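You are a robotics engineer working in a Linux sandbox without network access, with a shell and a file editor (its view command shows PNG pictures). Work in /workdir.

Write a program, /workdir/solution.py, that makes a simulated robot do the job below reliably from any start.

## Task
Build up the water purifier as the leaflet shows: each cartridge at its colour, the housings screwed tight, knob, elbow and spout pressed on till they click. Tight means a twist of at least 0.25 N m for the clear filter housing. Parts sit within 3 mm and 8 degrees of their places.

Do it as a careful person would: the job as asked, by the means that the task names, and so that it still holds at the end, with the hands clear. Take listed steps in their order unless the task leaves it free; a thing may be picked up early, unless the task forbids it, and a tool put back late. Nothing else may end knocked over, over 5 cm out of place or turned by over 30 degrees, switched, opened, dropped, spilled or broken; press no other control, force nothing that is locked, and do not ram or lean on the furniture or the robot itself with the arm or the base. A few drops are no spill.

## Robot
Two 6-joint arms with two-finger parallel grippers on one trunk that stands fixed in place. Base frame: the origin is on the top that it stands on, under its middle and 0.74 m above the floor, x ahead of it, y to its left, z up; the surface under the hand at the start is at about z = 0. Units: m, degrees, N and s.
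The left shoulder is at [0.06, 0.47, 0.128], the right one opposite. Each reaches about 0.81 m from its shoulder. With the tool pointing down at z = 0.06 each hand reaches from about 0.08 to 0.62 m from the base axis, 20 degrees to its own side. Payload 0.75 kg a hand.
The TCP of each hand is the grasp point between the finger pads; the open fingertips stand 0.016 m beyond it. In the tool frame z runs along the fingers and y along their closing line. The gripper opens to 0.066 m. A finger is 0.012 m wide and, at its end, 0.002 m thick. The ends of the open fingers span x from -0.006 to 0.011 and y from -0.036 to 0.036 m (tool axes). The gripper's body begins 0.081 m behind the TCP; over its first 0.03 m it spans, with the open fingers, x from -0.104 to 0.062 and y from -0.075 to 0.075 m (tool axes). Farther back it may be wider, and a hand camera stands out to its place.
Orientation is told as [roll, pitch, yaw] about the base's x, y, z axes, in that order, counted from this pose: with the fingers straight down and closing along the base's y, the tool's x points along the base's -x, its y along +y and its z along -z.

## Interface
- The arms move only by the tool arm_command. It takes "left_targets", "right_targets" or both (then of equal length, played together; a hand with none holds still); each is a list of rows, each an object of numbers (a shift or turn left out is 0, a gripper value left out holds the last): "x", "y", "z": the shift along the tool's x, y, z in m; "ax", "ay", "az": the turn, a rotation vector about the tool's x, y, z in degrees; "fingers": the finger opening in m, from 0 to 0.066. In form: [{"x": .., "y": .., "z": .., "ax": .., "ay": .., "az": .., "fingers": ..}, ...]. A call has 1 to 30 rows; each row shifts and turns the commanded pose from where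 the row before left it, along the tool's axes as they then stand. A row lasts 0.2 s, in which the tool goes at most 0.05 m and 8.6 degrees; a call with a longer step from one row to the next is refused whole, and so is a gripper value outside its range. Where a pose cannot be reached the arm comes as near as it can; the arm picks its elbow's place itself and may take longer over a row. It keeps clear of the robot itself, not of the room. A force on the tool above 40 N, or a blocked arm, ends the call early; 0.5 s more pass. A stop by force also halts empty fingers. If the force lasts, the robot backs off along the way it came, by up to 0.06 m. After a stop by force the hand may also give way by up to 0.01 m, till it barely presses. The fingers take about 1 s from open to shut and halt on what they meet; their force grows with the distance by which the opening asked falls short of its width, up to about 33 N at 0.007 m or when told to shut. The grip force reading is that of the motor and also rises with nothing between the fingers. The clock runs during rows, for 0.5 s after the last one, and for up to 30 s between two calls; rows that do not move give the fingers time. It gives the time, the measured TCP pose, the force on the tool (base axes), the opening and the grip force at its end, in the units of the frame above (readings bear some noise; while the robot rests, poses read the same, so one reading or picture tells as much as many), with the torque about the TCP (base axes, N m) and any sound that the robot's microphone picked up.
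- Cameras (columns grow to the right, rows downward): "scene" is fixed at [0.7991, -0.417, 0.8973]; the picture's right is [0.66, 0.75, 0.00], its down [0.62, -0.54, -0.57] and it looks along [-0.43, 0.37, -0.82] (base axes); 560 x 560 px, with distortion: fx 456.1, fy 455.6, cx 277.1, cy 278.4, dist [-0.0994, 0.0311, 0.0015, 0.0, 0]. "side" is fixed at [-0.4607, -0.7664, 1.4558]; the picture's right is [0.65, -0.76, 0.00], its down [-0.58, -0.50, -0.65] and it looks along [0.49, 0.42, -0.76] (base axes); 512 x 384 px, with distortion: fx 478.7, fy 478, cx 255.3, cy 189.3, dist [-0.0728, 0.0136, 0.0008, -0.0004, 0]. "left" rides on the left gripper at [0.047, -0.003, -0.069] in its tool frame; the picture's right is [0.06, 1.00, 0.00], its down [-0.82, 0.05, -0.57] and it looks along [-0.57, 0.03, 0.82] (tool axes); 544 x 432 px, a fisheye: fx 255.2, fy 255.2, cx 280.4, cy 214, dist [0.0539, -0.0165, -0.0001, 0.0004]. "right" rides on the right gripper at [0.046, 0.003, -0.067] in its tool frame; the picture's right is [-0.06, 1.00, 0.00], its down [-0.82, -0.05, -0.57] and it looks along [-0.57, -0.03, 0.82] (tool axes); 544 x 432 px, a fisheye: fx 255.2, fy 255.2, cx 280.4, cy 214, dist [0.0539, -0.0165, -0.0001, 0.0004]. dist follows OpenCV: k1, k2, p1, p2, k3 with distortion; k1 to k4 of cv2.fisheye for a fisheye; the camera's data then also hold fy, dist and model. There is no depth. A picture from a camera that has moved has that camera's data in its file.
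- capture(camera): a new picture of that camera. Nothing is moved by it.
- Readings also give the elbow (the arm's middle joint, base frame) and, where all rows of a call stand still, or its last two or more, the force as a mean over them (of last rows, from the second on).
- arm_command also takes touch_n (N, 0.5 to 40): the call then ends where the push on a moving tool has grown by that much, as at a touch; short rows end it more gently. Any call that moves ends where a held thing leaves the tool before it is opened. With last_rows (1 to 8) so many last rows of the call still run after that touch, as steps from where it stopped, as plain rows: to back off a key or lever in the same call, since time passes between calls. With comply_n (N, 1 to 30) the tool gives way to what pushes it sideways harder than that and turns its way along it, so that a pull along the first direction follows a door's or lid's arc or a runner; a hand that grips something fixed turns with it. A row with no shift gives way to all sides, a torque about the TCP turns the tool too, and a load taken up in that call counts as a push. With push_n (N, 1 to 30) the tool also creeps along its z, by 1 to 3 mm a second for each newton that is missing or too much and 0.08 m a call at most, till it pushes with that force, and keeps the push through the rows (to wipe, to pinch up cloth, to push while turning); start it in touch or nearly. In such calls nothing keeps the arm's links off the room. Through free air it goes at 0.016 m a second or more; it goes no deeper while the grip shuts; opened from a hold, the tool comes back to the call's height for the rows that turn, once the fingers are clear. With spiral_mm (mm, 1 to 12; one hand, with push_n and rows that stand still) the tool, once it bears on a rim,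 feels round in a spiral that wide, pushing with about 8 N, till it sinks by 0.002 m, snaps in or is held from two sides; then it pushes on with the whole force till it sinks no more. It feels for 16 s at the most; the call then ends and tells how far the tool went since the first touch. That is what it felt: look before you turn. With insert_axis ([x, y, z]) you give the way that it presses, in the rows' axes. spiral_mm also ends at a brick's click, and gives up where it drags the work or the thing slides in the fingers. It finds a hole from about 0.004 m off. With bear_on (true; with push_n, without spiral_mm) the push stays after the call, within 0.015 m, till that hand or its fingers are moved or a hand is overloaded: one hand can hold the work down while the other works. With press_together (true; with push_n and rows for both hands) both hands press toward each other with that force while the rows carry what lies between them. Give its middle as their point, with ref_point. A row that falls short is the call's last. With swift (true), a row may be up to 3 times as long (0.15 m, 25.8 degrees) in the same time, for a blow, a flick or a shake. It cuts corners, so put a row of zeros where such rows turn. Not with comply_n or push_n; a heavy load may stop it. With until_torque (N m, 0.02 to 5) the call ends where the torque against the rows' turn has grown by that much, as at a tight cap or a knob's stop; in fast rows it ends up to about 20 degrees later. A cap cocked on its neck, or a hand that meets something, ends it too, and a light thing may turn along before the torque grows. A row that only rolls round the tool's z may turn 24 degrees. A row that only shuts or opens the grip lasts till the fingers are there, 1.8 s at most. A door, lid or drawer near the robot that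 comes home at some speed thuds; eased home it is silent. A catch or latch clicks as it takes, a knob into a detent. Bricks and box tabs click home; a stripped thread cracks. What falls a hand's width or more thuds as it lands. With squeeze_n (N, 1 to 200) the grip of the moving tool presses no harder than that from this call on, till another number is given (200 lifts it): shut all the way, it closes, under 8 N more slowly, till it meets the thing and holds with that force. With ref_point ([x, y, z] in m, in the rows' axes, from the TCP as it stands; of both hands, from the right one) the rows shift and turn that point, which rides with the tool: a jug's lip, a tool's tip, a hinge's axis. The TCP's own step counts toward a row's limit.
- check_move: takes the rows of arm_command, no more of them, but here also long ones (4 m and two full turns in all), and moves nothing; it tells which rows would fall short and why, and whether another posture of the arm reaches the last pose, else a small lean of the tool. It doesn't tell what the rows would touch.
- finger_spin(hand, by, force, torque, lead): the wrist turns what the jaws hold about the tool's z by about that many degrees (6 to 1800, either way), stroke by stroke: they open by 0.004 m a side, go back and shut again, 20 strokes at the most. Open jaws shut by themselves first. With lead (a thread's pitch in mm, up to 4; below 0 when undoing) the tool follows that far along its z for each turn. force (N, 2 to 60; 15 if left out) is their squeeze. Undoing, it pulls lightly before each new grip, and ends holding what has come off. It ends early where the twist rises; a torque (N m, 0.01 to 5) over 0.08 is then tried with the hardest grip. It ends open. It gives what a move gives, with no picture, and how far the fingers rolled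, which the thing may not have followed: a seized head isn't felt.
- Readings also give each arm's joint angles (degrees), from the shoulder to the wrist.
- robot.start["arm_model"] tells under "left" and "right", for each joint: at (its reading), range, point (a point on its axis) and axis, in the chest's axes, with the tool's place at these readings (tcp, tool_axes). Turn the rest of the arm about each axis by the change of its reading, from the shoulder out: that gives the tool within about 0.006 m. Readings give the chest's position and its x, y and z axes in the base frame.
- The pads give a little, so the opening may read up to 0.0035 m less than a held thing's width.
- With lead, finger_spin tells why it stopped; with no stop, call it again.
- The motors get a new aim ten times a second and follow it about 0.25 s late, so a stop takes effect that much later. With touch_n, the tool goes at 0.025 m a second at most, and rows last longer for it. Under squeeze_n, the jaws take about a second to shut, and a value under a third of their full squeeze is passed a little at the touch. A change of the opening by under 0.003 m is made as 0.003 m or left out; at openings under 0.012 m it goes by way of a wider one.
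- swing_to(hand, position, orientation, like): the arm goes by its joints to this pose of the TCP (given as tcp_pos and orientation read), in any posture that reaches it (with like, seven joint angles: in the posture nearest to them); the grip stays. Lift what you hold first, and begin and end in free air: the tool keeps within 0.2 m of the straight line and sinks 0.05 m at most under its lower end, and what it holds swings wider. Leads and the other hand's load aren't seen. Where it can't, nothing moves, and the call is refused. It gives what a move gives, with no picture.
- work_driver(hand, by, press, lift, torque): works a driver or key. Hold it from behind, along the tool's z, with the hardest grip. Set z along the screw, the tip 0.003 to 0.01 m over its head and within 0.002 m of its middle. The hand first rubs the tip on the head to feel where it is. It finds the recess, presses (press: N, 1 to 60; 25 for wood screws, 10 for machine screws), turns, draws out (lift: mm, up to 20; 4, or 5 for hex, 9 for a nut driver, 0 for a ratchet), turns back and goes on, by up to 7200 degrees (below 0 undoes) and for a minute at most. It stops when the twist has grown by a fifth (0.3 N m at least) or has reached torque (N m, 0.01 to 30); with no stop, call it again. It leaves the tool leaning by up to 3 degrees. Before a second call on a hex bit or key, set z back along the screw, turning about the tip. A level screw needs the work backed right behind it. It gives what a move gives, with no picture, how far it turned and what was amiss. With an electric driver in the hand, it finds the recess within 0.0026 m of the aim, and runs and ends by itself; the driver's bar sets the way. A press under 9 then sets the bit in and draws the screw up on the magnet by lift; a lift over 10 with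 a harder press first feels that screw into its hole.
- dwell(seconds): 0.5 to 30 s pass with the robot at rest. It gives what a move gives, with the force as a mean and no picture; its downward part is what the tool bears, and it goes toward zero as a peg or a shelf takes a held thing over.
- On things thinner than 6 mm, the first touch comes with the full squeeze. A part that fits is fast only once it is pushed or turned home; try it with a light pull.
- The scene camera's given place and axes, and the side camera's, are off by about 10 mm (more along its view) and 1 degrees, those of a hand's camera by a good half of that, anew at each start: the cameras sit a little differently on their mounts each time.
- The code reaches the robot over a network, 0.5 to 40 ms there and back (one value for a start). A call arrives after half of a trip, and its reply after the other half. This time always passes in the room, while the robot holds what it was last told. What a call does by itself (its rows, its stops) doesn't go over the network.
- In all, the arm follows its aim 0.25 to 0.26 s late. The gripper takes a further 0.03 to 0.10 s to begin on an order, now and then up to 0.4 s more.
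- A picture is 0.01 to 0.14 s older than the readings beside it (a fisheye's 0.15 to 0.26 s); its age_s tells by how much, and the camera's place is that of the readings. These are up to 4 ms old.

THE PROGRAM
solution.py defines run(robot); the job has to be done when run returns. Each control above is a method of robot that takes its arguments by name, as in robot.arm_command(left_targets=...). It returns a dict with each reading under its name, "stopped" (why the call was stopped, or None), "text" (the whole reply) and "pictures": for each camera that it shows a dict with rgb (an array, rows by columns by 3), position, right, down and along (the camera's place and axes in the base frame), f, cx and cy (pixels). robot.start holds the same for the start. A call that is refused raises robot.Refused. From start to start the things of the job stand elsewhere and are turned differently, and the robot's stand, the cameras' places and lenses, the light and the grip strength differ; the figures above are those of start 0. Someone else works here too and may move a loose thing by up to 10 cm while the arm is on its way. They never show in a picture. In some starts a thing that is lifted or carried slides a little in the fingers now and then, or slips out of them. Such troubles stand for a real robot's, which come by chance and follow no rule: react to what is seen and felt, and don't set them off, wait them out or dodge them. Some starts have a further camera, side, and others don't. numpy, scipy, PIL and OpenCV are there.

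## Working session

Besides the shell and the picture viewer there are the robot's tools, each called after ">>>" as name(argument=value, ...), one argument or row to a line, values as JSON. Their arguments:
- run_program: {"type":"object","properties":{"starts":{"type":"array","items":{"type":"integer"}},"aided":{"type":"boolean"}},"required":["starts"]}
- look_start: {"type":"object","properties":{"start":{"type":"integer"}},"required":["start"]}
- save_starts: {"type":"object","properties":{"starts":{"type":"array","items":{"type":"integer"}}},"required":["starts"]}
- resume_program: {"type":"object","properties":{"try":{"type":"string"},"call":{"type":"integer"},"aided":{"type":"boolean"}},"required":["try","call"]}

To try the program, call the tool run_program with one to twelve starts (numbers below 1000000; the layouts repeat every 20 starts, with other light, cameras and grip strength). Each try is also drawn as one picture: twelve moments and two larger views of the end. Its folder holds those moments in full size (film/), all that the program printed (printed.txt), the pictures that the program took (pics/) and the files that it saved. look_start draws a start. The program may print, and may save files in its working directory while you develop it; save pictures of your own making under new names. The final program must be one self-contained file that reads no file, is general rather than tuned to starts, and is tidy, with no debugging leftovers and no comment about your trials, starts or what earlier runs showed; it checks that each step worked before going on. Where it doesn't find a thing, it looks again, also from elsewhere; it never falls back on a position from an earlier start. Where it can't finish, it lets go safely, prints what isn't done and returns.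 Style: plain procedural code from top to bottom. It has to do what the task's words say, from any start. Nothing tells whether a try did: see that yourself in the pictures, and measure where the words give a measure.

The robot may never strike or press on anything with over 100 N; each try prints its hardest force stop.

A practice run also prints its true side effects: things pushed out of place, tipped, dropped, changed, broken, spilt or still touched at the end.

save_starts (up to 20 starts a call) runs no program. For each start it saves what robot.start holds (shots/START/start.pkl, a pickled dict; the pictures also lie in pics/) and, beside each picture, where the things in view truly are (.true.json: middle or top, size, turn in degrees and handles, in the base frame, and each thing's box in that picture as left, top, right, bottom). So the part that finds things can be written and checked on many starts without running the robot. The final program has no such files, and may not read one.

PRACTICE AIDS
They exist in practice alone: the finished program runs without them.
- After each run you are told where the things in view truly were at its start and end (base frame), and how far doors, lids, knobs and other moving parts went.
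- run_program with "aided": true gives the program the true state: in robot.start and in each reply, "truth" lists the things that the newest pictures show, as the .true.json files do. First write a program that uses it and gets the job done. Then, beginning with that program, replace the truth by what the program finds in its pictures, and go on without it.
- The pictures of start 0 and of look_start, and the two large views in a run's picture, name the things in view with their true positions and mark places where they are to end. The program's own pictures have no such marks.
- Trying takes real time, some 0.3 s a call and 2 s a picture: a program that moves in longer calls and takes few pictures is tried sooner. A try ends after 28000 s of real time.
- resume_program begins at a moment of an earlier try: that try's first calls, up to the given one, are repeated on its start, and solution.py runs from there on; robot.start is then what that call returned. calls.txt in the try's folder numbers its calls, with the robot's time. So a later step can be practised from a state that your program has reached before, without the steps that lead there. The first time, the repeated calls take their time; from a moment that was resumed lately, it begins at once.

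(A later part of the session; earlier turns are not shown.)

```bash
cd /workdir && wc -l src/*.py && cat src/a_arm.py src/b_shapes.py
```

```text
   301 src/a_arm.py
   110 src/b_shapes.py
   315 src/c_eye.py
   197 src/d_find.py
    42 src/dev0.py
   112 src/dev1.py
   257 src/e_room.py
   135 src/f_plan.py
   152 src/g_base.py
   393 src/h_job.py
  2014 total
"""Builds up the three-stage water purifier in the order of its leaflet."""
import contextlib
import functools
import itertools

import cv2
import numpy as np
from scipy.optimize import least_squares

HANDS = ("left", "right")
UP = np.array([0.0, 0.0, 1.0])
FINGERS_DOWN = np.diag([-1.0, 1.0, -1.0])
WIDE_OPEN, FINGERTIP = 0.066, 0.016

# What the program knows while it runs: the robot, its last reply, the arms' calibration and aims, the things found.
world = {}


class Trouble(Exception):
    """A step did not go as planned."""


# ---------------------------------------------------------------- frames

def spin(vector):
    """Rotation matrix of a rotation vector in degrees."""
    return cv2.Rodrigues(np.radians(np.asarray(vector, float)))[0]


def spin_of(axes):
    """Rotation vector in degrees of a rotation matrix."""
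    return np.degrees(cv2.Rodrigues(np.ascontiguousarray(axes))[0].ravel())


def about_y(angle):
    return spin([0, angle, 0])


def about_z(angle):
    return spin([0, 0, angle])


def frame(position=(0, 0, 0), axes=None):
    pose = np.eye(4)
    pose[:3, 3] = position
    if axes is not None:
        pose[:3, :3] = axes
    return pose


def invert(pose):
    return frame(-pose[:3, :3].T @ pose[:3, 3], pose[:3, :3].T)


def carry(pose, points):
    return np.asarray(points, float) @ pose[:3, :3].T + pose[:3, 3]


def shifted(pose, shift):
    return frame(pose[:3, 3] + shift, pose[:3, :3])


def flat_pose(x, y, yaw, z=0.0):
    return frame([x, y, z], about_z(yaw))


def blend(start, end, share):
    turn = spin_of(start[:3, :3].T @ end[:3, :3])
    return frame(start[:3, 3] + share * (end[:3, 3] - start[:3, 3]), start[:3, :3] @ spin(share * turn))


def length(vectors):
    return np.linalg.norm(vectors, axis=-1)


def unit(vectors):
    return vectors / (length(vectors)[..., None] + 1e-12)


def bearing(vector):
    return np.degrees(np.arctan2(vector[1], vector[0]))


def angle_between(a, b):
    return np.degrees(np.arctan2(length(np.cross(a, b)), np.dot(a, b)))


def wrap(angle):
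    return (angle + 180) % 360 - 180


# ---------------------------------------------------------------- the arms

SHOULDER = {"left": np.array([0.06, 0.47, 0.128]), "right": np.array([0.06, -0.47, 0.128])}
UPPER_ARM, FOREARM, HAND = np.array([0.0596, 0.0, 0.3]), 0.3, 0.2
JOINT_LOW, JOINT_HIGH = np.array([-130, -95, 14, -150, 14, -168]), np.array([130, 66, 165, 150, 122, 168])
STIFFNESS = np.array([43, 265, 227, 10.4, 37, 10.4])       # N m per radian
FRICTION = np.array([0.15, 0.5, 0.42, 0.15, 0.22, 0.18])   # degrees by which a moving joint trails its aim

# An arm's calibration: joint offsets, shift and lean of its foot, shift and turn of its camera (degrees and m).
OFFSETS, FOOT_SHIFT, FOOT_LEAN, EYE_SHIFT, EYE_TURN = slice(0, 6), slice(6, 9), slice(9, 11), slice(11, 14), slice(14, 17)
CALIBRATION_SPREAD = np.array([2, .3, .3, 4, 2, 1.5, .004, .004, .002, .25, .25, .004, .004, .004, .5, .5, .5])


def nominal_pose(hand, q):
    upper = about_z(q[0]) @ about_y(q[1])
    fore = upper @ about_y(q[2])
    axes = fore @ about_z(q[3]) @ about_y(q[4]) @ about_z(q[5])
    return frame(SHOULDER[hand] + upper @ UPPER_ARM + FOREARM * fore[:, 2] + HAND * axes[:, 2], axes)


def nominal_joints(hand, pose):
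    wrist = pose[:3, 3] - HAND * pose[:3, 2] - SHOULDER[hand]
    span, upper = length(wrist), length(UPPER_ARM)
    if not 0.05 < span < upper + FOREARM:
        return None
    crook = np.degrees(np.arctan2(UPPER_ARM[0], UPPER_ARM[2]))
    lean = np.degrees(np.arctan2(length(wrist[:2]), wrist[2])
                      - np.arccos((upper ** 2 + span ** 2 - FOREARM ** 2) / (2 * upper * span)))
    bend = np.degrees(np.arccos((span ** 2 - upper ** 2 - FOREARM ** 2) / (2 * upper * FOREARM)))
    m = (about_z(bearing(wrist)) @ about_y(lean + bend)).T @ pose[:3, :3]
    hand_angles = np.arctan2([m[1, 2], np.hypot(m[0, 2], m[1, 2]), m[2, 1]], [m[0, 2], m[2, 2], -m[2, 0]])
    return np.array([bearing(wrist), lean - crook, bend + crook, *np.degrees(hand_angles)])


def foot_pose(hand, calibration):
    lean = spin([*calibration[FOOT_LEAN], 0])
    return frame(SHOULDER[hand] + calibration[FOOT_SHIFT] - lean @ SHOULDER[hand], lean)


def pose_at(hand, q):
    """The true pose of the tool at true joint angles."""
    return foot_pose(hand, world["calibration"][hand]) @ nominal_pose(hand, q)


def joints_for(hand, pose):
    """True joint angles for a true pose of the tool, or None."""
    return nominal_joints(hand, invert(foot_pose(hand, world["calibration"][hand])) @ pose)


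def easy_joints(hand, pose):
    """As joints_for, but only well inside the joints' ranges."""
    q = joints_for(hand, pose)
    return q if q is not None and np.all(q > JOINT_LOW) and np.all(q < JOINT_HIGH) and q[2] > 27 else None


def read_pose(hand):
    roll, pitch, yaw = world["reply"][hand + "_orientation"]
    return frame(world["reply"][hand + "_tcp_pos"], about_z(yaw) @ about_y(pitch) @ spin([roll, 0, 0]) @ FINGERS_DOWN)


def read_joints(hand):
    return nominal_joints(hand, read_pose(hand))


def joints(hand):
    return read_joints(hand) + world["calibration"][hand][OFFSETS]


def tool(hand):
    return pose_at(hand, joints(hand))


def finger_gap(hand):
    return world["reply"][hand + "_finger_gap"]


def sag(q):
    """By how much the joints' aims must be raised against the arm's weight."""
    upper, fore, hand = np.sin(np.radians([q[1] + 11.3, q[1] + q[2], q[1] + q[2] + q[4] * np.cos(np.radians(q[3]))]))
    return np.array([0, -0.8 * upper - 0.6 * fore - 0.15 * hand, -0.45 * fore - 0.15 * hand, 0, -0.15 * hand, 0])


def motor_angles(hand, q):
    return q - world["calibration"][hand][OFFSETS] + sag(q)


def leaning(hand, point, tilt=0.0, roll=0.0, swerve=0.0):
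    """Tool axes that point down and by tilt away from the shoulder."""
    return about_z(bearing(point - SHOULDER[hand]) + swerve) @ about_y(-tilt) @ about_z(roll) @ FINGERS_DOWN


# ---------------------------------------------------------------- moving

def call(name, **arguments):
    """One call of the robot. It keeps the reply and what was heard."""
    reply = getattr(world["robot"], name)(**arguments)
    world["reply"] = reply
    if reply.get("heard"):
        world["heard"].append(str(reply["heard"]))
    return reply


def aim_where_it_is(hand):
    world["aim"][hand] = joints(hand) - sag(joints(hand))


def swing(hand, q):
    """Goes by the joints to these angles."""
    motors = motor_angles(hand, q)
    pose = nominal_pose(hand, motors)
    m = pose[:3, :3] @ FINGERS_DOWN
    angles = np.degrees([np.arctan2(m[2, 1], m[2, 2]), -np.arcsin(np.clip(m[2, 0], -1, 1)), np.arctan2(m[1, 0], m[0, 0])])
    like = np.insert(motors * ([-1, 1, 1, -1, 1, -1] if hand == "left" else 1), 2, 0)
    try:
        reply = call("swing_to", hand=hand, position=pose[:3, 3].tolist(), orientation=angles.tolist(), like=like.tolist())
    except world["robot"].Refused as refusal:
        raise Trouble(f"the {hand} arm cannot swing there: {refusal}")
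    world["aim"][hand] = q
    if reply["stopped"]:
        aim_where_it_is(hand)
        raise Trouble(reply["stopped"])


def command(rows, **options):
    """Plays rows for one or both hands. A stop that was not asked for is a trouble."""
    reply = call("arm_command", **{hand + "_targets": own for hand, own in rows.items()}, **options)
    if reply["stopped"] or "push_n" in options:
        for hand in rows:
            aim_where_it_is(hand)
    if reply["stopped"] and not options:
        raise Trouble(reply["stopped"])
    return reply


def rows_through(hand, aims):
    poses = [nominal_pose(hand, motor_angles(hand, q)) for q in aims]
    steps = [invert(before) @ after for before, after in zip(poses, poses[1:])]
    return np.array([[*step[:3, 3], *spin_of(step[:3, :3])] for step in steps])


def play(paths, pace=0.03, **options):
    """Leads the aims of one or both arms through lists of joint angles, in rows no longer than the pace."""
    aims, total = {hand: [world["aim"][hand]] for hand in paths}, 0
    for goals in zip(*paths.values()):
        steps = [rows_through(hand, [aims[hand][-1], goal])[0] for hand, goal in zip(paths, goals)]
        count = 1 + int(max(max(length(step[:3]) / pace, length(step[3:]) / 6.5) for step in steps))
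        total += count
        for hand, goal in zip(paths, goals):
            aims[hand] += list(np.linspace(aims[hand][-1], goal, count + 1)[1:])
    for first in range(0, total, 30):
        rows = {hand: [dict(zip(("x", "y", "z", "ax", "ay", "az"), row))
                       for row in rows_through(hand, own[first:first + 31]).tolist()] for hand, own in aims.items()}
        world["aim"].update({hand: own[min(first + 30, total)] for hand, own in aims.items()})
        if command(rows, **options)["stopped"]:
            return


def joints_near(hand, pose, near):
    """Joint angles for a pose, without a full turn of a joint from the near ones."""
    q = joints_for(hand, pose)
    if q is None:
        raise Trouble(f"the {hand} hand does not reach there")
    return near + wrap(q - near)


def glide(goals, pace=0.02):
    """Takes one or both hands along straight lines. The aims run ahead by the joints' friction."""
    starts = {hand: tool(hand) for hand in goals}
    steps = [invert(starts[hand]) @ goal for hand, goal in goals.items()]
    count = 1 + int(max(max(length(step[:3, 3]) / pace, length(spin_of(step[:3, :3])) / 5) for step in steps))
    paths = {hand: [] for hand in goals}
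    for hand, goal in goals.items():
        q = joints(hand)
        lead = np.clip(world["aim"][hand] - q, -FRICTION, FRICTION)
        for share in np.arange(1, count + 1) / count:
            before, q = q, joints_near(hand, blend(starts[hand], goal, share), q)
            lead = np.where(np.abs(q - before) > 0.03, np.sign(q - before) * FRICTION, lead / 2)
            paths[hand].append(q + lead)
    play(paths)


def settle(hand, goal, point=(0, 0, 0), tolerance=0.0007, tries=4):
    """Nudges the joints till this point of the tool is where the goal has it."""
    wanted = joints_near(hand, goal, joints(hand))
    for _ in range(tries):
        if length((carry(tool(hand), point) - carry(goal, point)) * [1, 1, 0.5]) < tolerance:
            return
        q = joints(hand)
        way, missing = np.sign(wanted - q), np.abs(wanted - q)
        lead = np.clip(world["aim"][hand] - q, -2 * FRICTION - 0.3, 2 * FRICTION + 0.3)
        push = np.maximum(FRICTION + missing, way * lead + np.maximum(0.7 * missing, 0.04))
        rest = np.clip(lead, -0.6 * FRICTION, 0.6 * FRICTION)
        play({hand: [q + np.where(missing > [0.04, 0.04, 0.04, 0.12, 0.12, 0.3], way * push, rest)]})


def relax(*hands):
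    """Takes the strain out of arms that press on something or hold something fixed."""
    play({hand: [joints(hand)] for hand in hands})


def grip(opening, *hands):
    command({hand: [{"fingers": float(np.clip(opening, 0, WIDE_OPEN))}] for hand in hands})


def bear_down(hand, goal, point, force):
    """Strains the joints so that this point of the tool pushes straight down, on the plumb line that the goal gives it."""
    level = carry(tool(hand), point)[2] - carry(goal, point)[2]
    q = joints_near(hand, shifted(goal, level * UP), joints(hand))
    arms = np.array([carry(pose_at(hand, q + turn) - pose_at(hand, q), point)[2] for turn in np.degrees(1e-4) * np.eye(6)]) / 1e-4
    play({hand: [q - np.degrees(force * arms / STIFFNESS) - FRICTION * np.tanh(force * arms / 0.2)]}, 0.004)


# ---------------------------------------------------------------- shapes
# Every thing is a list of cylinders (start, end, radius, tint) in its own frame, z up as it is fitted.

def upright(low, high, radius, tint, x=0.0, y=0.0):
    return (x, y, low), (x, y, high), radius, tint


def tube(points, radius, tint):
    return [(tuple(a), tuple(b), radius, tint) for a, b in zip(points, points[1:])]


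def circle(radius, count, first=0, last=360):
    angles = np.radians(np.linspace(first, last, count))
    return radius * np.stack([np.cos(angles), np.sin(angles), 0 * angles], 1)


SLAB = np.array([0.135, 0.066, 0.030])     # half length, half width and height of the purifier's base
BOSSES = [(-0.088, 0.028), (0.0, 0.028), (0.088, 0.028)]
BOSS_TOP = 0.0435
INLET, STEM, OUTLET = (-0.112, -0.044), (0.0, -0.044), (0.112, -0.044)
PORT_TOP, PLUG_SEAT = 0.043, 0.029

RING_RADIUS, RING_WALL = 0.026, 0.0022
CARTRIDGES = ("white", "black", "orange")

SHAPES = {
    "base": [upright(SLAB[2], BOSS_TOP, 0.0233, "blue", *at) for at in BOSSES]
    + [upright(BOSS_TOP, 0.058, 0.006, None, *at) for at in BOSSES]
    + [upright(SLAB[2], PORT_TOP, 0.0095, None, *at) for at in (INLET, OUTLET)]
    + [upright(SLAB[2], PORT_TOP + 0.0002, 0.006, "hole", *at) for at in (INLET, OUTLET)]
    + [upright(SLAB[2], 0.046, 0.0035, None, *STEM)],
    "ring": tube(circle(RING_RADIUS * 1.0086, 25), RING_WALL, "red"),
    "stopper": [upright(0, 0.008, 0.0065, "blue"), upright(0.008, 0.018, 0.016, "blue")],
    "housing": [upright(0, 0.016, 0.028, "blue"), upright(0.016, 0.114, 0.0265, "clear")],
    "knob": [upright(0, 0.019, 0.014, "black")],
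    "elbow": [upright(0, 0.014, 0.005, "blue"), upright(0.014, 0.036, 0.009, "blue"),
              ((0, 0, 0.0275), (0, -0.025, 0.0275), 0.0063, "blue"), ((0, -0.025, 0.0275), (0, -0.028, 0.0275), 0.006, None)],
    "spout": [upright(0, 0.014, 0.005, None), upright(0.014, 0.027, 0.009, None), upright(0.027, 0.028, 0.009, "flange"),
              upright(0.028, 0.101, 0.0045, "steel")]
    + tube(circle(0.0245, 7, 0, 180)[:, [2, 0, 1]] + [0, -0.0245, 0.101], 0.0045, "steel"),
    "holder": [upright(0, 0.014, 0.011, "black"), upright(0.001, 0.0142, 0.0055, "hole")],
}
for colour in CARTRIDGES:
    SHAPES[colour] = [upright(0, 0.085, 0.019, colour), upright(-0.0002, 0.0852, 0.007, "hole")]

# The parts by which these things show best from above while they stand.
TELLTALES = {"housing": [upright(0.06, 0.114, 0.0265, "clear")],
             "spout": [upright(0, 0.013, 0.012, "black"), upright(0.026, 0.029, 0.008, "flange"),
                       ((0, -0.008, 0.128), (0, -0.041, 0.128), 0.003, "steel")]}

# How things rest when they are loose: their turn from upright, their origin's height, the bearings to try, how likely it is.
STANDING, ON_SIDE, ON_HEAD = np.eye(3), about_y(90), about_y(180)
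POSTURES = {
    "ring": [(STANDING, 0.0095, 1, 1), (STANDING, 0.002, 1, 1), (STANDING, 0.03, 1, 0.7), (STANDING, 0.042, 1, 0.7)],
    "stopper": [(STANDING, 0, 1, 1), (about_y(37), 0.004, 8, 0.9), (ON_SIDE, 0.016, 8, 0.7), (ON_HEAD, 0.018, 1, 0.7)],
    "housing": [(STANDING, 0, 1, 1), (ON_SIDE, 0.028, 24, 0.7), (ON_HEAD, 0.114, 1, 0.7)],
    "knob": [(STANDING, 0, 1, 1), (ON_SIDE, 0.014, 8, 0.7)],
    "elbow": [(STANDING, 0, 12, 1), (ON_SIDE, 0.009, 12, 1), (ON_SIDE.T, 0.009, 12, 1)],
    "spout": [(STANDING, 0.007, 24, 1), (ON_SIDE, 0.007, 36, 0.5), (ON_SIDE.T, 0.007, 36, 0.5)],
    "holder": [(STANDING, 0, 1, 1)],
    **{colour: [(STANDING, 0, 1, 1), (ON_SIDE, 0.019, 24, 0.7)] for colour in CARTRIDGES},
}
RESTING = {"ring": POSTURES["ring"][1:2], "stopper": POSTURES["stopper"][::2], "elbow": POSTURES["elbow"][1:],
           "spout": POSTURES["spout"][1:], **{kind: POSTURES[kind][:2] for kind in ("housing", "knob", *CARTRIDGES)}}
LEAST_SHARE = {"spout": 0.4, "housing": 0.45}    # of its outline that a thing must show; most must show more


def shape_of(kind):
    """The base's shape includes what has been fitted to it."""
    return SHAPES[kind] + world["fitted"] if kind == "base" else SHAPES[kind]


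def middle_of(kind):
    ends = np.reshape([c[:2] for c in SHAPES[kind]], (-1, 3))
    return (ends.min(0) + ends.max(0)) / 2


def solids(shape, pose):
    """The cylinders of a shape at a pose, as arrays."""
    start, end = carry(pose, [c[0] for c in shape]), carry(pose, [c[1] for c in shape])
    return {"start": start, "axis": unit(end - start), "length": length(end - start),
            "radius": np.array([c[2] for c in shape]), "tint": np.array([str(c[3]) for c in shape], object)}


def joined(groups):
    return {key: np.concatenate([group[key] for group in groups]) for key in groups[0]}


def ray_hits(origin, rays, group):
    """For each ray and cylinder the distance at which the ray enters it, or infinity."""
    away = origin - group["start"]
    height, slope = np.sum(away * group["axis"], 1), rays @ group["axis"].T
    a = np.maximum(1 - slope ** 2, 1e-9)
    b = rays @ away.T - height * slope
    square = b * b - a * (np.sum(away ** 2, 1) - height ** 2 - group["radius"] ** 2)
    root, slope = np.sqrt(np.maximum(square, 0)), np.where(np.abs(slope) < 1e-9, 1e-9, slope)
    first, second = -height / slope, (group["length"] - height) / slope
    enter = np.maximum((-b - root) / a, np.minimum(first, second))
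    leave = np.minimum((-b + root) / a, np.maximum(first, second))
    return np.where((square > 0) & (enter < leave) & (leave > 0), enter, np.inf)


def distances(points, group):
    """For each point and cylinder how far the point is outside it; below zero it is inside."""
    height = points @ group["axis"].T - np.sum(group["start"] * group["axis"], 1)
    square = np.sum(points ** 2, 1)[:, None] - 2 * points @ group["start"].T + np.sum(group["start"] ** 2, 1) - height ** 2
    beside, beyond = np.sqrt(np.maximum(square, 0)) - group["radius"], np.maximum(-height, height - group["length"])
    return np.minimum(np.maximum(beside, beyond), 0) + np.hypot(np.maximum(beside, 0), np.maximum(beyond, 0))
```

```bash
cd /workdir && cat src/c_eye.py src/d_find.py
```

```text
# ---------------------------------------------------------------- the hand cameras

def mount_of(hand, picture):
    """The camera's given place on the tool."""
    left, _, right = np.linalg.svd(np.stack([picture["right"], picture["down"], picture["along"]], 1))
    return invert(read_pose(hand)) @ frame(picture["position"], left @ right)


def true_mount(hand, calibration):
    mount = world["mount"][hand]
    return frame(mount[:3, 3] + calibration[EYE_SHIFT], spin(calibration[EYE_TURN]) @ mount[:3, :3])


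def eye_pose(view, calibration=None):
    hand = view["hand"]
    calibration = world["calibration"][hand] if calibration is None else calibration
    return (foot_pose(hand, calibration) @ nominal_pose(hand, view["joints"] + calibration[OFFSETS])
            @ true_mount(hand, calibration))


def project(lens, eye, points):
    local = (points - eye[:3, 3]) @ eye[:3, :3]
    off_axis = np.hypot(local[..., 0], local[..., 1]) + 1e-12
    angle = np.minimum(np.arctan2(off_axis, local[..., 2]), 1.7)
    scale = angle * np.polyval([*lens["dist"][::-1], 1], angle ** 2) / off_axis
    return np.stack([lens["f"] * scale * local[..., 0] + lens["cx"], lens["fy"] * scale * local[..., 1] + lens["cy"]], -1)


def sample(image, pixels):
    """The image's values at pixels given as rows by columns by 2."""
    pixels = pixels.astype(np.float32)
    return cv2.remap(image, pixels[..., 0], pixels[..., 1], cv2.INTER_LINEAR, borderMode=cv2.BORDER_CONSTANT)


def finger_section(depth, gap):
    """The x and y ranges of one finger at this z of the tool."""
    back = FINGERTIP - depth
    return ((max(-0.002 - 0.45 * back, -0.028), min(0.010 + 0.37 * back, 0.033)),
            (gap / 2, gap / 2 + min(0.002 + 0.38 * back, 0.025)))


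def open_field(hand, lens, gap):
    """Where the picture shows the room, and neither the fingers nor the dark corners."""
    field = np.zeros(lens["rgb"].shape[:2], np.uint8)
    cv2.circle(field, (int(lens["cx"]), int(lens["cy"])), int(1.07 * lens["f"]), 1, -1)
    field[:3], field[-45:], field[:, :3], field[:, -3:] = 0, 0, 0, 0
    eye = true_mount(hand, world["calibration"][hand])
    for side, depth in itertools.product((-1, 1), np.arange(FINGERTIP, -0.075, -0.008)):
        corners = [(x, side * y, z) for z in (depth, depth - 0.008) for xs, ys in [finger_section(z, gap)]
                   for x in np.linspace(*xs, 4) for y in np.linspace(*ys, 3)]
        cv2.fillConvexPoly(field, cv2.convexHull(project(lens, eye, np.array(corners)).astype(np.int32)), 0)
    return cv2.erode(field, np.ones((7, 7), np.uint8)).astype(np.float32)


def view_of(hand, picture):
    return {"hand": hand, "joints": read_joints(hand), "lens": picture, "maps": {},
            "field": open_field(hand, picture, finger_gap(hand))}


def look(hand):
    call("dwell", seconds=0.5)
    return view_of(hand, world["robot"].capture(camera=hand)["pictures"][hand])


def colour_cast(views):
    """The factors that make the grey trays neutral in a camera's pictures."""
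    spots = np.mgrid[0.2:0.55:0.005, -0.5:0.5:0.005, 0:1].reshape(3, 1, -1).T.reshape(1, -1, 3)
    colours = []
    for view in views:
        pixels = project(view["lens"], eye_pose(view), spots)
        colours.append(sample(view["lens"]["rgb"], pixels)[sample(view["field"], pixels) > 0.99])
    colours = np.concatenate(colours).astype(float)
    red, green, blue = colours.T
    grey = colours[(np.abs(blue - red) < 0.14 * (blue + red)) & (green > 80) & (colours.max(1) < 235)]
    return np.median(grey[:, 1:2] / grey, 0) if len(grey) > 200 else np.ones(3)


def balanced(view):
    """The picture without the camera's colour cast, scaled so that its usual brightness is 160."""
    if "balanced" not in view["maps"]:
        picture = view["lens"]["rgb"].astype(np.float32) * world["white"][view["hand"]].astype(np.float32)
        usual = np.median(picture[::4, ::4, 1][view["field"][::4, ::4] > 0])
        view["maps"]["balanced"] = picture * np.float32(np.clip(160 / max(usual, 1), 0.7, 1.6))
    return view["maps"]["balanced"]


def standing_out(view):
    """How much each pixel differs from the background around it."""
    picture = np.clip(balanced(view) * 0.8, 0, 255).astype(np.uint8)
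    difference = cv2.GaussianBlur(picture.astype(np.float32) - cv2.medianBlur(picture, 51), (0, 0), 0.8)
    return np.abs(difference[..., 1]) + 1.5 * np.abs(difference[..., 2] - difference[..., 0])


def gleam(picture):
    """How much narrow stripes and spots are brighter than what is beside them."""
    disc = cv2.getStructuringElement(cv2.MORPH_ELLIPSE, (25, 25))
    return cv2.morphologyEx(cv2.GaussianBlur(picture, (0, 0), 0.7), cv2.MORPH_TOPHAT, disc)


def contrast_map(view, tint):
    """A picture that is brighter on things of this tint than around them."""
    if tint not in view["maps"]:
        red, green, blue = np.moveaxis(balanced(view), 2, 0)
        recipe = {"blue": lambda: 0.55 * blue - red, "clear": lambda: 1.5 * (0.9 * blue - red), "red": lambda: red - green,
                  "orange": lambda: 0.7 * red - blue, "white": lambda: blue, "slab": lambda: blue, "flange": lambda: blue, "green": lambda: green,
                  "black": lambda: -np.maximum(red, blue), "hole": lambda: -red,
                  "steel": lambda: 60 * np.tanh(standing_out(view) / 30)}
        view["maps"][tint] = np.ascontiguousarray(recipe[tint](), np.float32)
    return view["maps"][tint]


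def ramp(values, low, high):
    return np.clip((values - low) / (high - low), 0, 1)


def likeness_map(view, tint):
    """From 0 to 1, how much each pixel looks like this tint."""
    if ("like", tint) not in view["maps"]:
        red, green, blue = np.moveaxis(balanced(view), 2, 0)
        cool, ruddy, yellow = ((a - b) / (a + b + 20) for a, b in ((blue, red), (red, green), (green, blue)))
        grey, glare = ramp(np.abs(cool), 0.16, 0.09), ramp(view["lens"]["rgb"], 238.0, 251.0)
        recipe = {"blue": lambda: ramp(cool, 0.19, 0.33), "clear": lambda: ramp(cool, 0.035, 0.09),
                  "red": lambda: ramp(ruddy, 0.14, 0.26) * ramp(yellow, 0.16, 0.08),
                  "orange": lambda: ramp(red - blue + 40 * glare[..., 0], 95, 120) * ramp(yellow, 0.06, 0.12),
                  "white": lambda: np.maximum(ramp(green, 175, 215), glare[..., 1]) * grey,
                  "black": lambda: ramp(np.maximum(red, blue), 125, 90), "hole": lambda: ramp(red, 110, 60),
                  "steel": lambda: ramp(gleam(blue), 20, 50) * ramp(cool, 0.2, 0.1), "flange": lambda: likeness_map(view, "steel"),
                  "plain": lambda: ramp(standing_out(view), 30, 14),
                  "wood": lambda: ramp(cool, -0.11, -0.16) * ramp(cool, -0.5, -0.42) * ramp(yellow, 0.02, 0.06)}
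        view["maps"]["like", tint] = np.ascontiguousarray(recipe[tint](), np.float32)
    return view["maps"]["like", tint]


# ---------------------------------------------------------------- fitting outlines

def cylinder_outline(eye, start, axis, size, radius, bore):
    """Points on a cylinder's outline as seen from the eye, with the outline's direction and the way out."""
    height = np.dot(eye - start, axis)
    toward = eye - start - height * axis
    edge = np.arccos(min(1.0, radius / (length(toward) + 1e-9)))
    first = unit(toward)
    second = np.cross(axis, first)
    rows = []
    if edge > 0.3 and not bore:
        count = int(size / 0.006 + 0.7)
        for side in (-edge, edge):
            out = np.cos(side) * first + np.sin(side) * second
            rows += [(start + (k + 0.5) / count * size * axis + radius * out, axis, out) for k in range(count)]
    if radius > 0.0046:
        count = int(12 + radius / 0.001)
        angles = ((np.arange(count) + 0.5) / count - 0.5) * 2 * np.pi
        outs = np.outer(np.cos(angles), first) + np.outer(np.sin(angles), second)
        for level, sign, faces_eye in ((0, -1, height < 0), (size, 1, height > size)):
            shown = outs[np.full(count, faces_eye) if bore else (np.abs(angles) > edge) == faces_eye]
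            rows += zip(start + level * axis + radius * shown, np.cross(axis, shown), shown + sign * axis)
    return rows


def slab_outline(eye, pose):
    """The top edges of the base that stand against the table."""
    rows = []
    for side, sign in itertools.product((0, 1), (-1, 1)):
        out, along = sign * pose[:3, side], pose[:3, 1 - side]
        middle = pose[:3, 3] + SLAB[side] * out + (SLAB[2] - 0.001) * pose[:3, 2]
        if np.dot(eye - middle, out) < 0:
            rows += [(middle + step * along, along, out + pose[:3, 2])
                     for step in np.arange(0.012 - SLAB[1 - side], SLAB[1 - side] - 0.011, 0.012)]
    return rows


def outline(view, kind, pose, others=None):
    """The visible outline of a thing: points, pixels, outward normals in the picture and tints."""
    eye, lens, own = eye_pose(view), view["lens"], solids(shape_of(kind), pose)
    rows, tints = [], []
    for start, axis, size, radius, tint in zip(*own.values()):
        found = cylinder_outline(eye[:3, 3], start, axis, size, radius, tint == "hole") if tint != "None" else []
        rows, tints = rows + found, tints + [tint] * len(found)
    if kind == "base":
        found = slab_outline(eye[:3, 3], pose)
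        rows, tints = rows + found, tints + ["slab"] * len(found)
    (points, along, out), tints = np.moveaxis(np.array(rows), 1, 0), np.array(tints, object)
    sight = points - eye[:3, 3]
    across = unit(np.cross(along, sight))
    across *= np.sign(np.sum(across * out, 1))[:, None]
    scene = own if others is None else joined([own, others])
    hits = ray_hits(eye[:3, 3], unit(sight + 0.0012 * across), scene)
    hidden = hits.min(1) < length(sight) - 0.002
    merged = np.isfinite(hits.min(1)) & (scene["tint"][hits.argmin(1)] == tints)
    pixels = project(lens, eye, points)
    way = unit(project(lens, eye, points + 1e-4 * along) - pixels)
    normals = np.stack([way[:, 1], -way[:, 0]], 1)
    normals *= np.sign(np.sum(normals * (project(lens, eye, points + 1e-4 * across) - pixels), 1))[:, None]
    keep = ~hidden & ~merged & (sample(view["field"], pixels[None])[0] > 0.99)
    return points[keep], pixels[keep], normals[keep], tints[keep]


def find_edges(view, pixels, normals, tints, reach):
    """How far along each normal the thing's edge lies, and whether there is a clear one."""
    steps = np.arange(-reach - 1.5, reach + 1.51, 0.5)
    offsets, clear = np.zeros(len(pixels)), np.zeros(len(pixels), bool)
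    for tint in set(tints):
        chosen = tints == tint
        profile = sample(contrast_map(view, tint), pixels[chosen, None] + steps[:, None] * normals[chosen, None])
        drop = profile[:, :-4] - profile[:, 4:]
        peaks = drop[:, 1:-1] * (drop[:, 1:-1] >= drop[:, :-2]) * (drop[:, 1:-1] >= drop[:, 2:])
        best, line = np.argmax(peaks * (1 - 0.4 * (steps[3:-3] / reach) ** 2), 1), np.arange(len(drop))
        before, peak, after = (drop[line, best + k] for k in range(3))
        offsets[chosen] = steps[3 + best] + np.clip((before - after) / np.minimum(before - 2 * peak + after, -1e-6), -2, 2) / 4
        clear[chosen] = peaks[line, best] > 16
    if len(pixels):
        beyond = sample(contrast_map(view, "green"), (pixels + (offsets + 3)[:, None] * normals)[None])[0]
        clear &= (beyond > 30) | (tints == "hole")
    return offsets, clear


def nudged(pose, change, pivot):
    """The pose after a small shift (m) and turn (degrees) about the pivot."""
    turn = spin(change[3:6])
    return frame(pivot + change[:3] + turn @ (pose[:3, 3] - pivot), turn @ pose[:3, :3])


def fit(kind, pose, views, spread, reaches=(8, 5, 3, 2, 2), others=None, axes=np.eye(3)):
    """Moves a thing's outline onto the edges in the views. The spread, along and about the axes, holds it back.

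    Gives the pose, the share of the outline that lies on edges, the number of such points and the fit's information."""
    both = np.kron(np.eye(2), axes)
    prior = np.zeros((8, 8))
    prior[:6, :6], prior[6:, 6:] = both @ np.diag(np.asarray(spread, float) ** -2) @ both.T, np.eye(2) / 0.5 ** 2
    middle, total = middle_of(kind), np.zeros(8)
    for reach in reaches:
        pivot, rows, offsets, shown = carry(pose, middle), [np.zeros((0, 8))], [np.zeros(0)], 0
        for view in views:
            points, pixels, normals, tints = outline(view, kind, pose, others) if in_sight(view, pivot) else ([],) * 4
            if len(points):
                offset, clear = find_edges(view, pixels, normals, tints, reach)
                moved = project(view["lens"], eye_pose(view), points[:, None] + 1e-5 * np.eye(3))
                pull = np.sum((moved - pixels[:, None]) * normals[:, None], 2) / 1e-5
                row = np.column_stack([pull, np.radians(np.cross(points - pivot, pull)), tints != "slab", tints == "slab"])
                rows, offsets, shown = rows + [row[clear]], offsets + [offset[clear]], shown + len(points)
        rows, offsets, change = np.concatenate(rows), np.concatenate(offsets), np.zeros(8)
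        for scale in (reach / 2, reach / 3, reach / 4, reach / 4):
            weighed = rows.T / (1 + ((offsets - rows @ change) / scale) ** 2) / (2 * scale) ** 2
            change = np.linalg.solve(weighed @ rows + prior, weighed @ offsets - prior @ total)
        pose = nudged(pose, change, pivot)
        total[:6] += change[:6]
    support = int(np.sum(np.abs(offsets - rows @ change) < 1.1))
    information = np.linalg.inv(np.linalg.inv(weighed @ rows + prior)[:6, :6])
    return {"pose": pose, "share": support / max(shown, 1), "support": support, "information": information, "pivot": pivot}


def in_sight(view, point):
    eye = eye_pose(view)
    return angle_between(point - eye[:3, 3], eye[:3, 2]) < 72


def slid_into_place(view, kind, pose, reach):
    """The pose after the shift across the picture that lays the outline best on edges."""
    points, pixels, normals, tints = outline(view, kind, pose)
    if len(points) < 10:
        return pose
    steps = np.arange(-reach, reach + 1, 2.0)
    shifts, score = np.stack(np.meshgrid(steps, steps), -1).reshape(-1, 1, 2), 0
    for tint in set(tints):
        smooth, chosen = cv2.GaussianBlur(contrast_map(view, tint), (0, 0), 2), tints == tint
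        inside, outside = (sample(smooth, pixels[chosen] + shifts + side * normals[chosen]) for side in (-3, 3))
        score = score + np.clip(inside - outside, 0, 100).sum(1)
    eye, middle = eye_pose(view), points.mean(0)
    moved = project(view["lens"], eye, middle + 1e-3 * np.eye(3)) - project(view["lens"], eye, middle)
    return shifted(pose, 1e-3 * np.linalg.pinv(moved.T) @ shifts[np.argmax(score), 0])


# ---------------------------------------------------------------- calibrating the arms on the base

def sight_base(view):
    """Notes how the base stands to the camera in this view, if it shows clearly."""
    guess = slid_into_place(view, "base", world["base"], 44)
    found = fit("base", guess, [view], [0.03, 0.03, 0.03, 10, 10, 10], (12, 10, 8, 5, 3, 2, 2))
    if found["share"] > 0.7 and found["support"] > 70:
        to_eye = invert(eye_pose(view))
        both = np.kron(np.eye(2), to_eye[:3, :3])
        covariance = both @ np.linalg.inv(found["information"]) @ both.T + np.diag([1e-4] * 3 + [0.04] * 3) ** 2
        world["sightings"].append({"view": {key: view[key] for key in ("hand", "joints")}, "stand": len(world["stands"]) - 1,
                                   "pose": to_eye @ found["pose"], "pivot": carry(invert(found["pose"]), found["pivot"]),
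                                   "weight": np.linalg.cholesky(np.linalg.inv(covariance)).T})
    return found


def calibrate():
    """Finds both arms' calibration, and where the base stood, from all sightings."""
    size = len(CALIBRATION_SPREAD)

    def unpack(x):
        return ({hand: x[k * size:(k + 1) * size] * CALIBRATION_SPREAD for k, hand in enumerate(HANDS)},
                [flat_pose(*stand) for stand in x[2 * size:].reshape(-1, 3) * [0.01, 0.01, 1]])

    def misfit(x):
        calibration, stands = unpack(x)
        rows = [x[:2 * size]]
        for seen in world["sightings"]:
            pose = invert(eye_pose(seen["view"], calibration[seen["view"]["hand"]])) @ stands[seen["stand"]]
            rows.append(seen["weight"] @ np.concatenate([carry(pose, seen["pivot"]) - carry(seen["pose"], seen["pivot"]),
                                                         spin_of(pose[:3, :3] @ seen["pose"][:3, :3].T)]))
        return np.concatenate(rows)

    x = np.concatenate([world["calibration"][hand] / CALIBRATION_SPREAD for hand in HANDS]
                       + [[100 * stand[0, 3], 100 * stand[1, 3], bearing(stand[:, 0])] for stand in world["stands"]])
    x = least_squares(misfit, x, max_nfev=8).x
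    solution = least_squares(misfit, x, loss="cauchy", f_scale=3, max_nfev=8)
    old, (world["calibration"], world["stands"]) = world["calibration"], unpack(solution.x)
    world["base"] = world["stands"][-1]
    for hand in world["aim"]:
        world["aim"][hand] = world["aim"][hand] + (world["calibration"][hand] - old[hand])[OFFSETS]
    return solution


# ---------------------------------------------------------------- finding things

CELL = 0.002
BENCH = (0.06, 0.64, -0.70, 0.70)     # x and y ranges in which things are looked for
TRAY_TOP = 0.004
LOOSE = [0.01, 0.01, 0.002, 3, 3, 25]
LEAFLET_HALF, LEAFLET_LEAN = 0.21, 0.27

# Rows of marks by which the base is found, and how far behind its middle they lie.
BASE_MARKS = [([upright(SLAB[2], BOSS_TOP, 0.0233, "blue", x) for x, _ in BOSSES], BOSSES[0][1]),
              ([upright(SLAB[2], PORT_TOP, 0.006, "hole", x) for x, _ in (INLET, OUTLET)], INLET[1])]


def chart(views, area=BENCH):
    """A top view of an area that is drawn from several pictures, at any height."""
    xs, ys = np.arange(area[0], area[1], CELL), np.arange(area[2], area[3], CELL)
    return {"views": views, "corner": np.array([xs[0], ys[0]]), "cells": np.stack(np.meshgrid(xs, ys, indexing="ij"), -1),
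            "rays": {}, "layers": {}}


def layer(sheet, tint, height):
    """The mean and the greatest likeness of a tint over the views, in the plane at this height."""
    level = round(height / CELL)
    if level not in sheet["rays"]:
        coarse = sheet["cells"][::5, ::5]
        points, sheet["rays"][level] = np.dstack([coarse, np.full(coarse.shape[:2], level * CELL)]), []
        for view in sheet["views"]:
            eye = eye_pose(view)
            nearness = ramp(length(points - eye[:3, 3]), 0.62, 0.3) ** 2
            sheet["rays"][level].append(np.dstack([project(view["lens"], eye, points), nearness]).astype(np.float32))
    if (tint, level) not in sheet["layers"]:
        size = sheet["cells"].shape[1::-1]
        total, weights, best = (np.zeros(size[::-1], np.float32) for _ in range(3))
        for view, coarse in zip(sheet["views"], sheet["rays"][level]):
            fine = cv2.warpAffine(coarse, np.diag([5.0, 5.0, 0])[:2], size, borderMode=cv2.BORDER_REPLICATE)
            weight, value = sample(view["field"], fine) * fine[..., 2], sample(likeness_map(view, tint), fine)
            total, weights, best = total + weight * value, weights + weight, np.maximum(best, value * (weight > 0.1))
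        sheet["layers"][tint, level] = total / (weights + 0.1), best
    return sheet["layers"][tint, level]


def match_map(sheet, shape, pose):
    """How well a thing, turned and raised as the pose says, matches at each cell."""
    group = solids(shape, pose)
    ends = np.concatenate([group["start"], group["start"] + group["axis"] * group["length"][:, None]])
    steps = np.arange(0, length(ends[:, :2]).max() + group["radius"].max() + 0.008, CELL)
    steps = np.concatenate([-steps[:0:-1], steps])
    cells = np.stack(np.meshgrid(steps, steps, indexing="ij"), -1).reshape(-1, 2)
    product, tints = 1, sorted(set(group["tint"]) - {"None"})
    for tint in tints:
        own, score = group["tint"] == tint, 0
        low, high = ends[np.tile(own, 2), 2].min(), ends[np.tile(own, 2), 2].max()
        shares = (0.97,) if tint == "hole" else (0.6,) if high - low < 0.025 else (0.35, 0.65, 0.95)
        for height in CELL * np.round((low + (high - low) * np.array(shares)) / CELL):
            apart = distances(np.column_stack([cells, np.full(len(cells), height)]), group)
            inside = (apart[:, own].min(1) < 0) & ((apart[:, group["tint"] == "hole"] > 0.002).all(1) | (tint == "hole"))
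            around = (apart[:, own].min(1) > 0.002) & (apart[:, own].min(1) < 0.008)
            if tint == "clear":
                around &= apart.min(1) > 0.002
            kernel = inside / max(inside.sum(), 1) - (1 if tint in ("steel", "flange") else 0.6) * around / max(around.sum(), 1)
            score = score + cv2.filter2D(layer(sheet, tint, height)[0], -1, kernel.reshape(len(steps), -1).astype(np.float32),
                                         borderType=cv2.BORDER_CONSTANT) / len(shares)
        product = product * np.maximum(cv2.dilate(score, np.ones((5, 5))) if tint == "steel" else score, 0.03)
    return product ** (1 / len(tints))


def peaks(sheet, scores):
    """The best cells of several score maps, as (score, x, y, number of the map)."""
    best = np.max(scores, 0)
    rows, columns = np.nonzero((best == cv2.dilate(best, np.ones((13, 13), np.uint8))) & (best > 0.12))
    found = [(best[r, c], *sheet["cells"][r, c], int(np.argmax([score[r, c] for score in scores]))) for r, c in zip(rows, columns)]
    return sorted(found, reverse=True)


def nearest_views(views, point, count=6):
    def shows(view):
        return in_sight(view, point) and sample(view["field"], project(view["lens"], eye_pose(view), point)[None, None])[0, 0] > 0

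    return sorted(filter(shows, views), key=lambda view: length(eye_pose(view)[:3, 3] - point))[:count]


def solids_of(things):
    return joined([solids(shape_of(thing["kind"]), thing["pose"]) for thing in things]) if things else None


def all_but(thing):
    """The solids of the base and of the other things that are known."""
    return solids_of([{"kind": "base", "pose": world["base"]}] + [other for other in world["things"] if other is not thing])


def centre_of(thing):
    return carry(thing["pose"], middle_of(thing["kind"]))


def overlaps(kind, pose, others):
    own = solids(SHAPES[kind], pose)
    cores = np.concatenate([own["start"] + own["axis"] * own["length"][:, None] * share for share in (0.1, 0.5, 0.9)])
    return others is not None and distances(cores, others).min() < 0


def floor_under(point):
    """The height of what a loose thing would lie on here."""
    return SLAB[2] if np.all(np.abs(carry(invert(world["base"]), point)[:2]) < SLAB[:2]) else TRAY_TOP


def candidates(sheet, kind, count, others, floor=TRAY_TOP):
    """Fitted poses of things of this kind that lie on this floor in the charted area, each with a merit."""
    def possible(seed):
        centre = carry(seed[1], middle_of(kind))
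        return floor_under(centre) == floor and leaflet_distance(centre[None])[0] > 0 and not overlaps(kind, seed[1], others)

    found = []
    for rank, (axes, height, bearings, odds) in enumerate(POSTURES[kind]):
        poses = [frame([0, 0, height + floor], about_z(360 * k / bearings) @ axes) for k in range(bearings)]
        poses = [shifted(pose, -(pose[:3, :3] @ middle_of(kind)) * [1, 1, 0]) for pose in poses]
        shape = TELLTALES.get(kind, SHAPES[kind]) if rank == 0 else SHAPES[kind]
        seeds = [(score, shifted(poses[number], [x, y, 0]))
                 for score, x, y, number in peaks(sheet, [match_map(sheet, shape, pose) for pose in poses])]
        for score, pose in itertools.islice(filter(possible, seeds), count + 2):
            result = fit(kind, pose, nearest_views(sheet["views"], carry(pose, middle_of(kind))), LOOSE, (6, 4, 3, 2), others)
            doubts = sum(length(result["pivot"] - place) < 0.025 for name, place in world["decoys"] if name == kind)
            found.append({**result, "kind": kind, "rank": rank, "merit": odds * score * result["share"] * 0.4 ** doubts})
    return found


def area_around(point, half):
    return point[0] - half, point[0] + half, point[1] - half, point[1] + half


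def search(views):
    """Lists the loose things that are still wanted, the most telling kinds first."""
    world["sheet"], world["things"] = chart(views), []
    on_base = chart(views, area_around(world["base"][:3, 3], 0.16))
    for kinds in (("housing",), CARTRIDGES, ("ring",), ("stopper", "elbow"), ("spout",), ("knob", "holder")):
        wanted, others = {kind: world["wanted"][kind] for kind in kinds}, all_but(None)
        found = [thing for kind in kinds if wanted[kind] for thing in candidates(world["sheet"], kind, wanted[kind], others)]
        found += [{**thing, "merit": 0.7 * thing["merit"]} for kind in kinds if wanted[kind] and world["begun"] == kind
                  for thing in candidates(on_base, kind, 0, others, SLAB[2])]
        for thing in sorted(found, key=lambda thing: -thing["merit"]):
            if wanted[thing["kind"]] and thing["merit"] > 0.05 and not overlaps(thing["kind"], thing["pose"], all_but(None)):
                wanted[thing["kind"]] -= 1
                world["things"].append(thing)


def find_base(views):
    """The base's pose from the picture that shows it best, or None."""
    found, turns = [], [flat_pose(0, 0, yaw) for yaw in range(0, 180, 6)]
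    for view, (shape, row) in itertools.product(views, BASE_MARKS):
        sheet = chart([view], (0.08, 0.6, -0.3, 0.3))
        for _, x, y, number in peaks(sheet, [match_map(sheet, shape, turn) for turn in turns])[:1]:
            for flip in (0, 180):
                pose = shifted(turns[number], [x, y, 0]) @ flat_pose(0, 0, flip) @ frame([0, -row, 0])
                found.append(fit("base", pose, [view], [0.03, 0.03, 0.03, 10, 10, 10], (10, 8, 5, 3, 2)))
    found = [result for result in found if result["share"] > 0.7 and result["support"] > 60]
    return levelled(max(found, key=lambda result: result["support"] * result["share"] ** 4)["pose"]) if found else None


def levelled(pose):
    return flat_pose(pose[0, 3], pose[1, 3], bearing(pose[:, 0]))


def find_leaflet(views):
    """The middle of the leaflet's front foot: a wide patch beyond the work that has bare table before and beside it."""
    sheet = chart(views, (0.4, 0.72, -0.5, 0.5))
    x, y = np.abs(np.mgrid[-40:41, -125:126] * CELL) * np.stack([np.sign(np.arange(-40, 41))[:, None], np.ones((81, 1))])
    parts = [(x > 0) & (y < LEAFLET_HALF), (x < 0) & (x > -0.011) & (y < 0.12), (x > 0.02) & (y > LEAFLET_HALF)]
    kernel = sum(weight * part / part.sum() for weight, part in zip((-2, 0.7, 1.3), parts))
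    score = cv2.filter2D(layer(sheet, "wood", 0)[0], -1, kernel.astype(np.float32))[:-45]
    return sheet["cells"][np.unravel_index(np.argmax(score), score.shape)]


def leaflet_distance(points):
    foot, middle = world["leaflet"]
    before, beside = foot + LEAFLET_LEAN * points[:, 2] - points[:, 0], np.abs(points[:, 1] - middle) - LEAFLET_HALF
    return np.minimum(np.maximum(before, beside), 0) + np.hypot(np.maximum(before, 0), np.maximum(beside, 0))


def read_labels(views):
    """The cartridges' colours in the order of the bosses, from the labels on the base's front, or None."""
    patch = np.mgrid[-0.025:0.0251:0.001, 0:1, 0.013:0.0211:0.001].reshape(3, 1, -1).T.reshape(1, -1, 3)
    colours = []
    for x, _ in BOSSES:
        points, seen = carry(world["base"], patch + [x, -SLAB[1], 0]), []
        for view in views:
            pixels = project(view["lens"], eye_pose(view), points)
            facing = angle_between(eye_pose(view)[:3, 3] - points[0].mean(0), -world["base"][:3, 1]) < 66
            if facing and in_sight(view, points[0, 0]) and sample(view["field"], pixels).min() > 0.99:
                seen.append(np.median(sample(balanced(view), pixels)[0], 0))
        if not seen:
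            return None
        colours.append(np.median(seen, 0))
    red, green, blue = np.transpose(colours)
    orange, black, white = np.argmax((red - blue) / (red + blue + 20)), np.argmin(red), np.argmax(blue)
    names = {orange: "orange", black: "black", white: "white"}
    return [names[number] for number in range(3)] if len(names) == 3 else None
```

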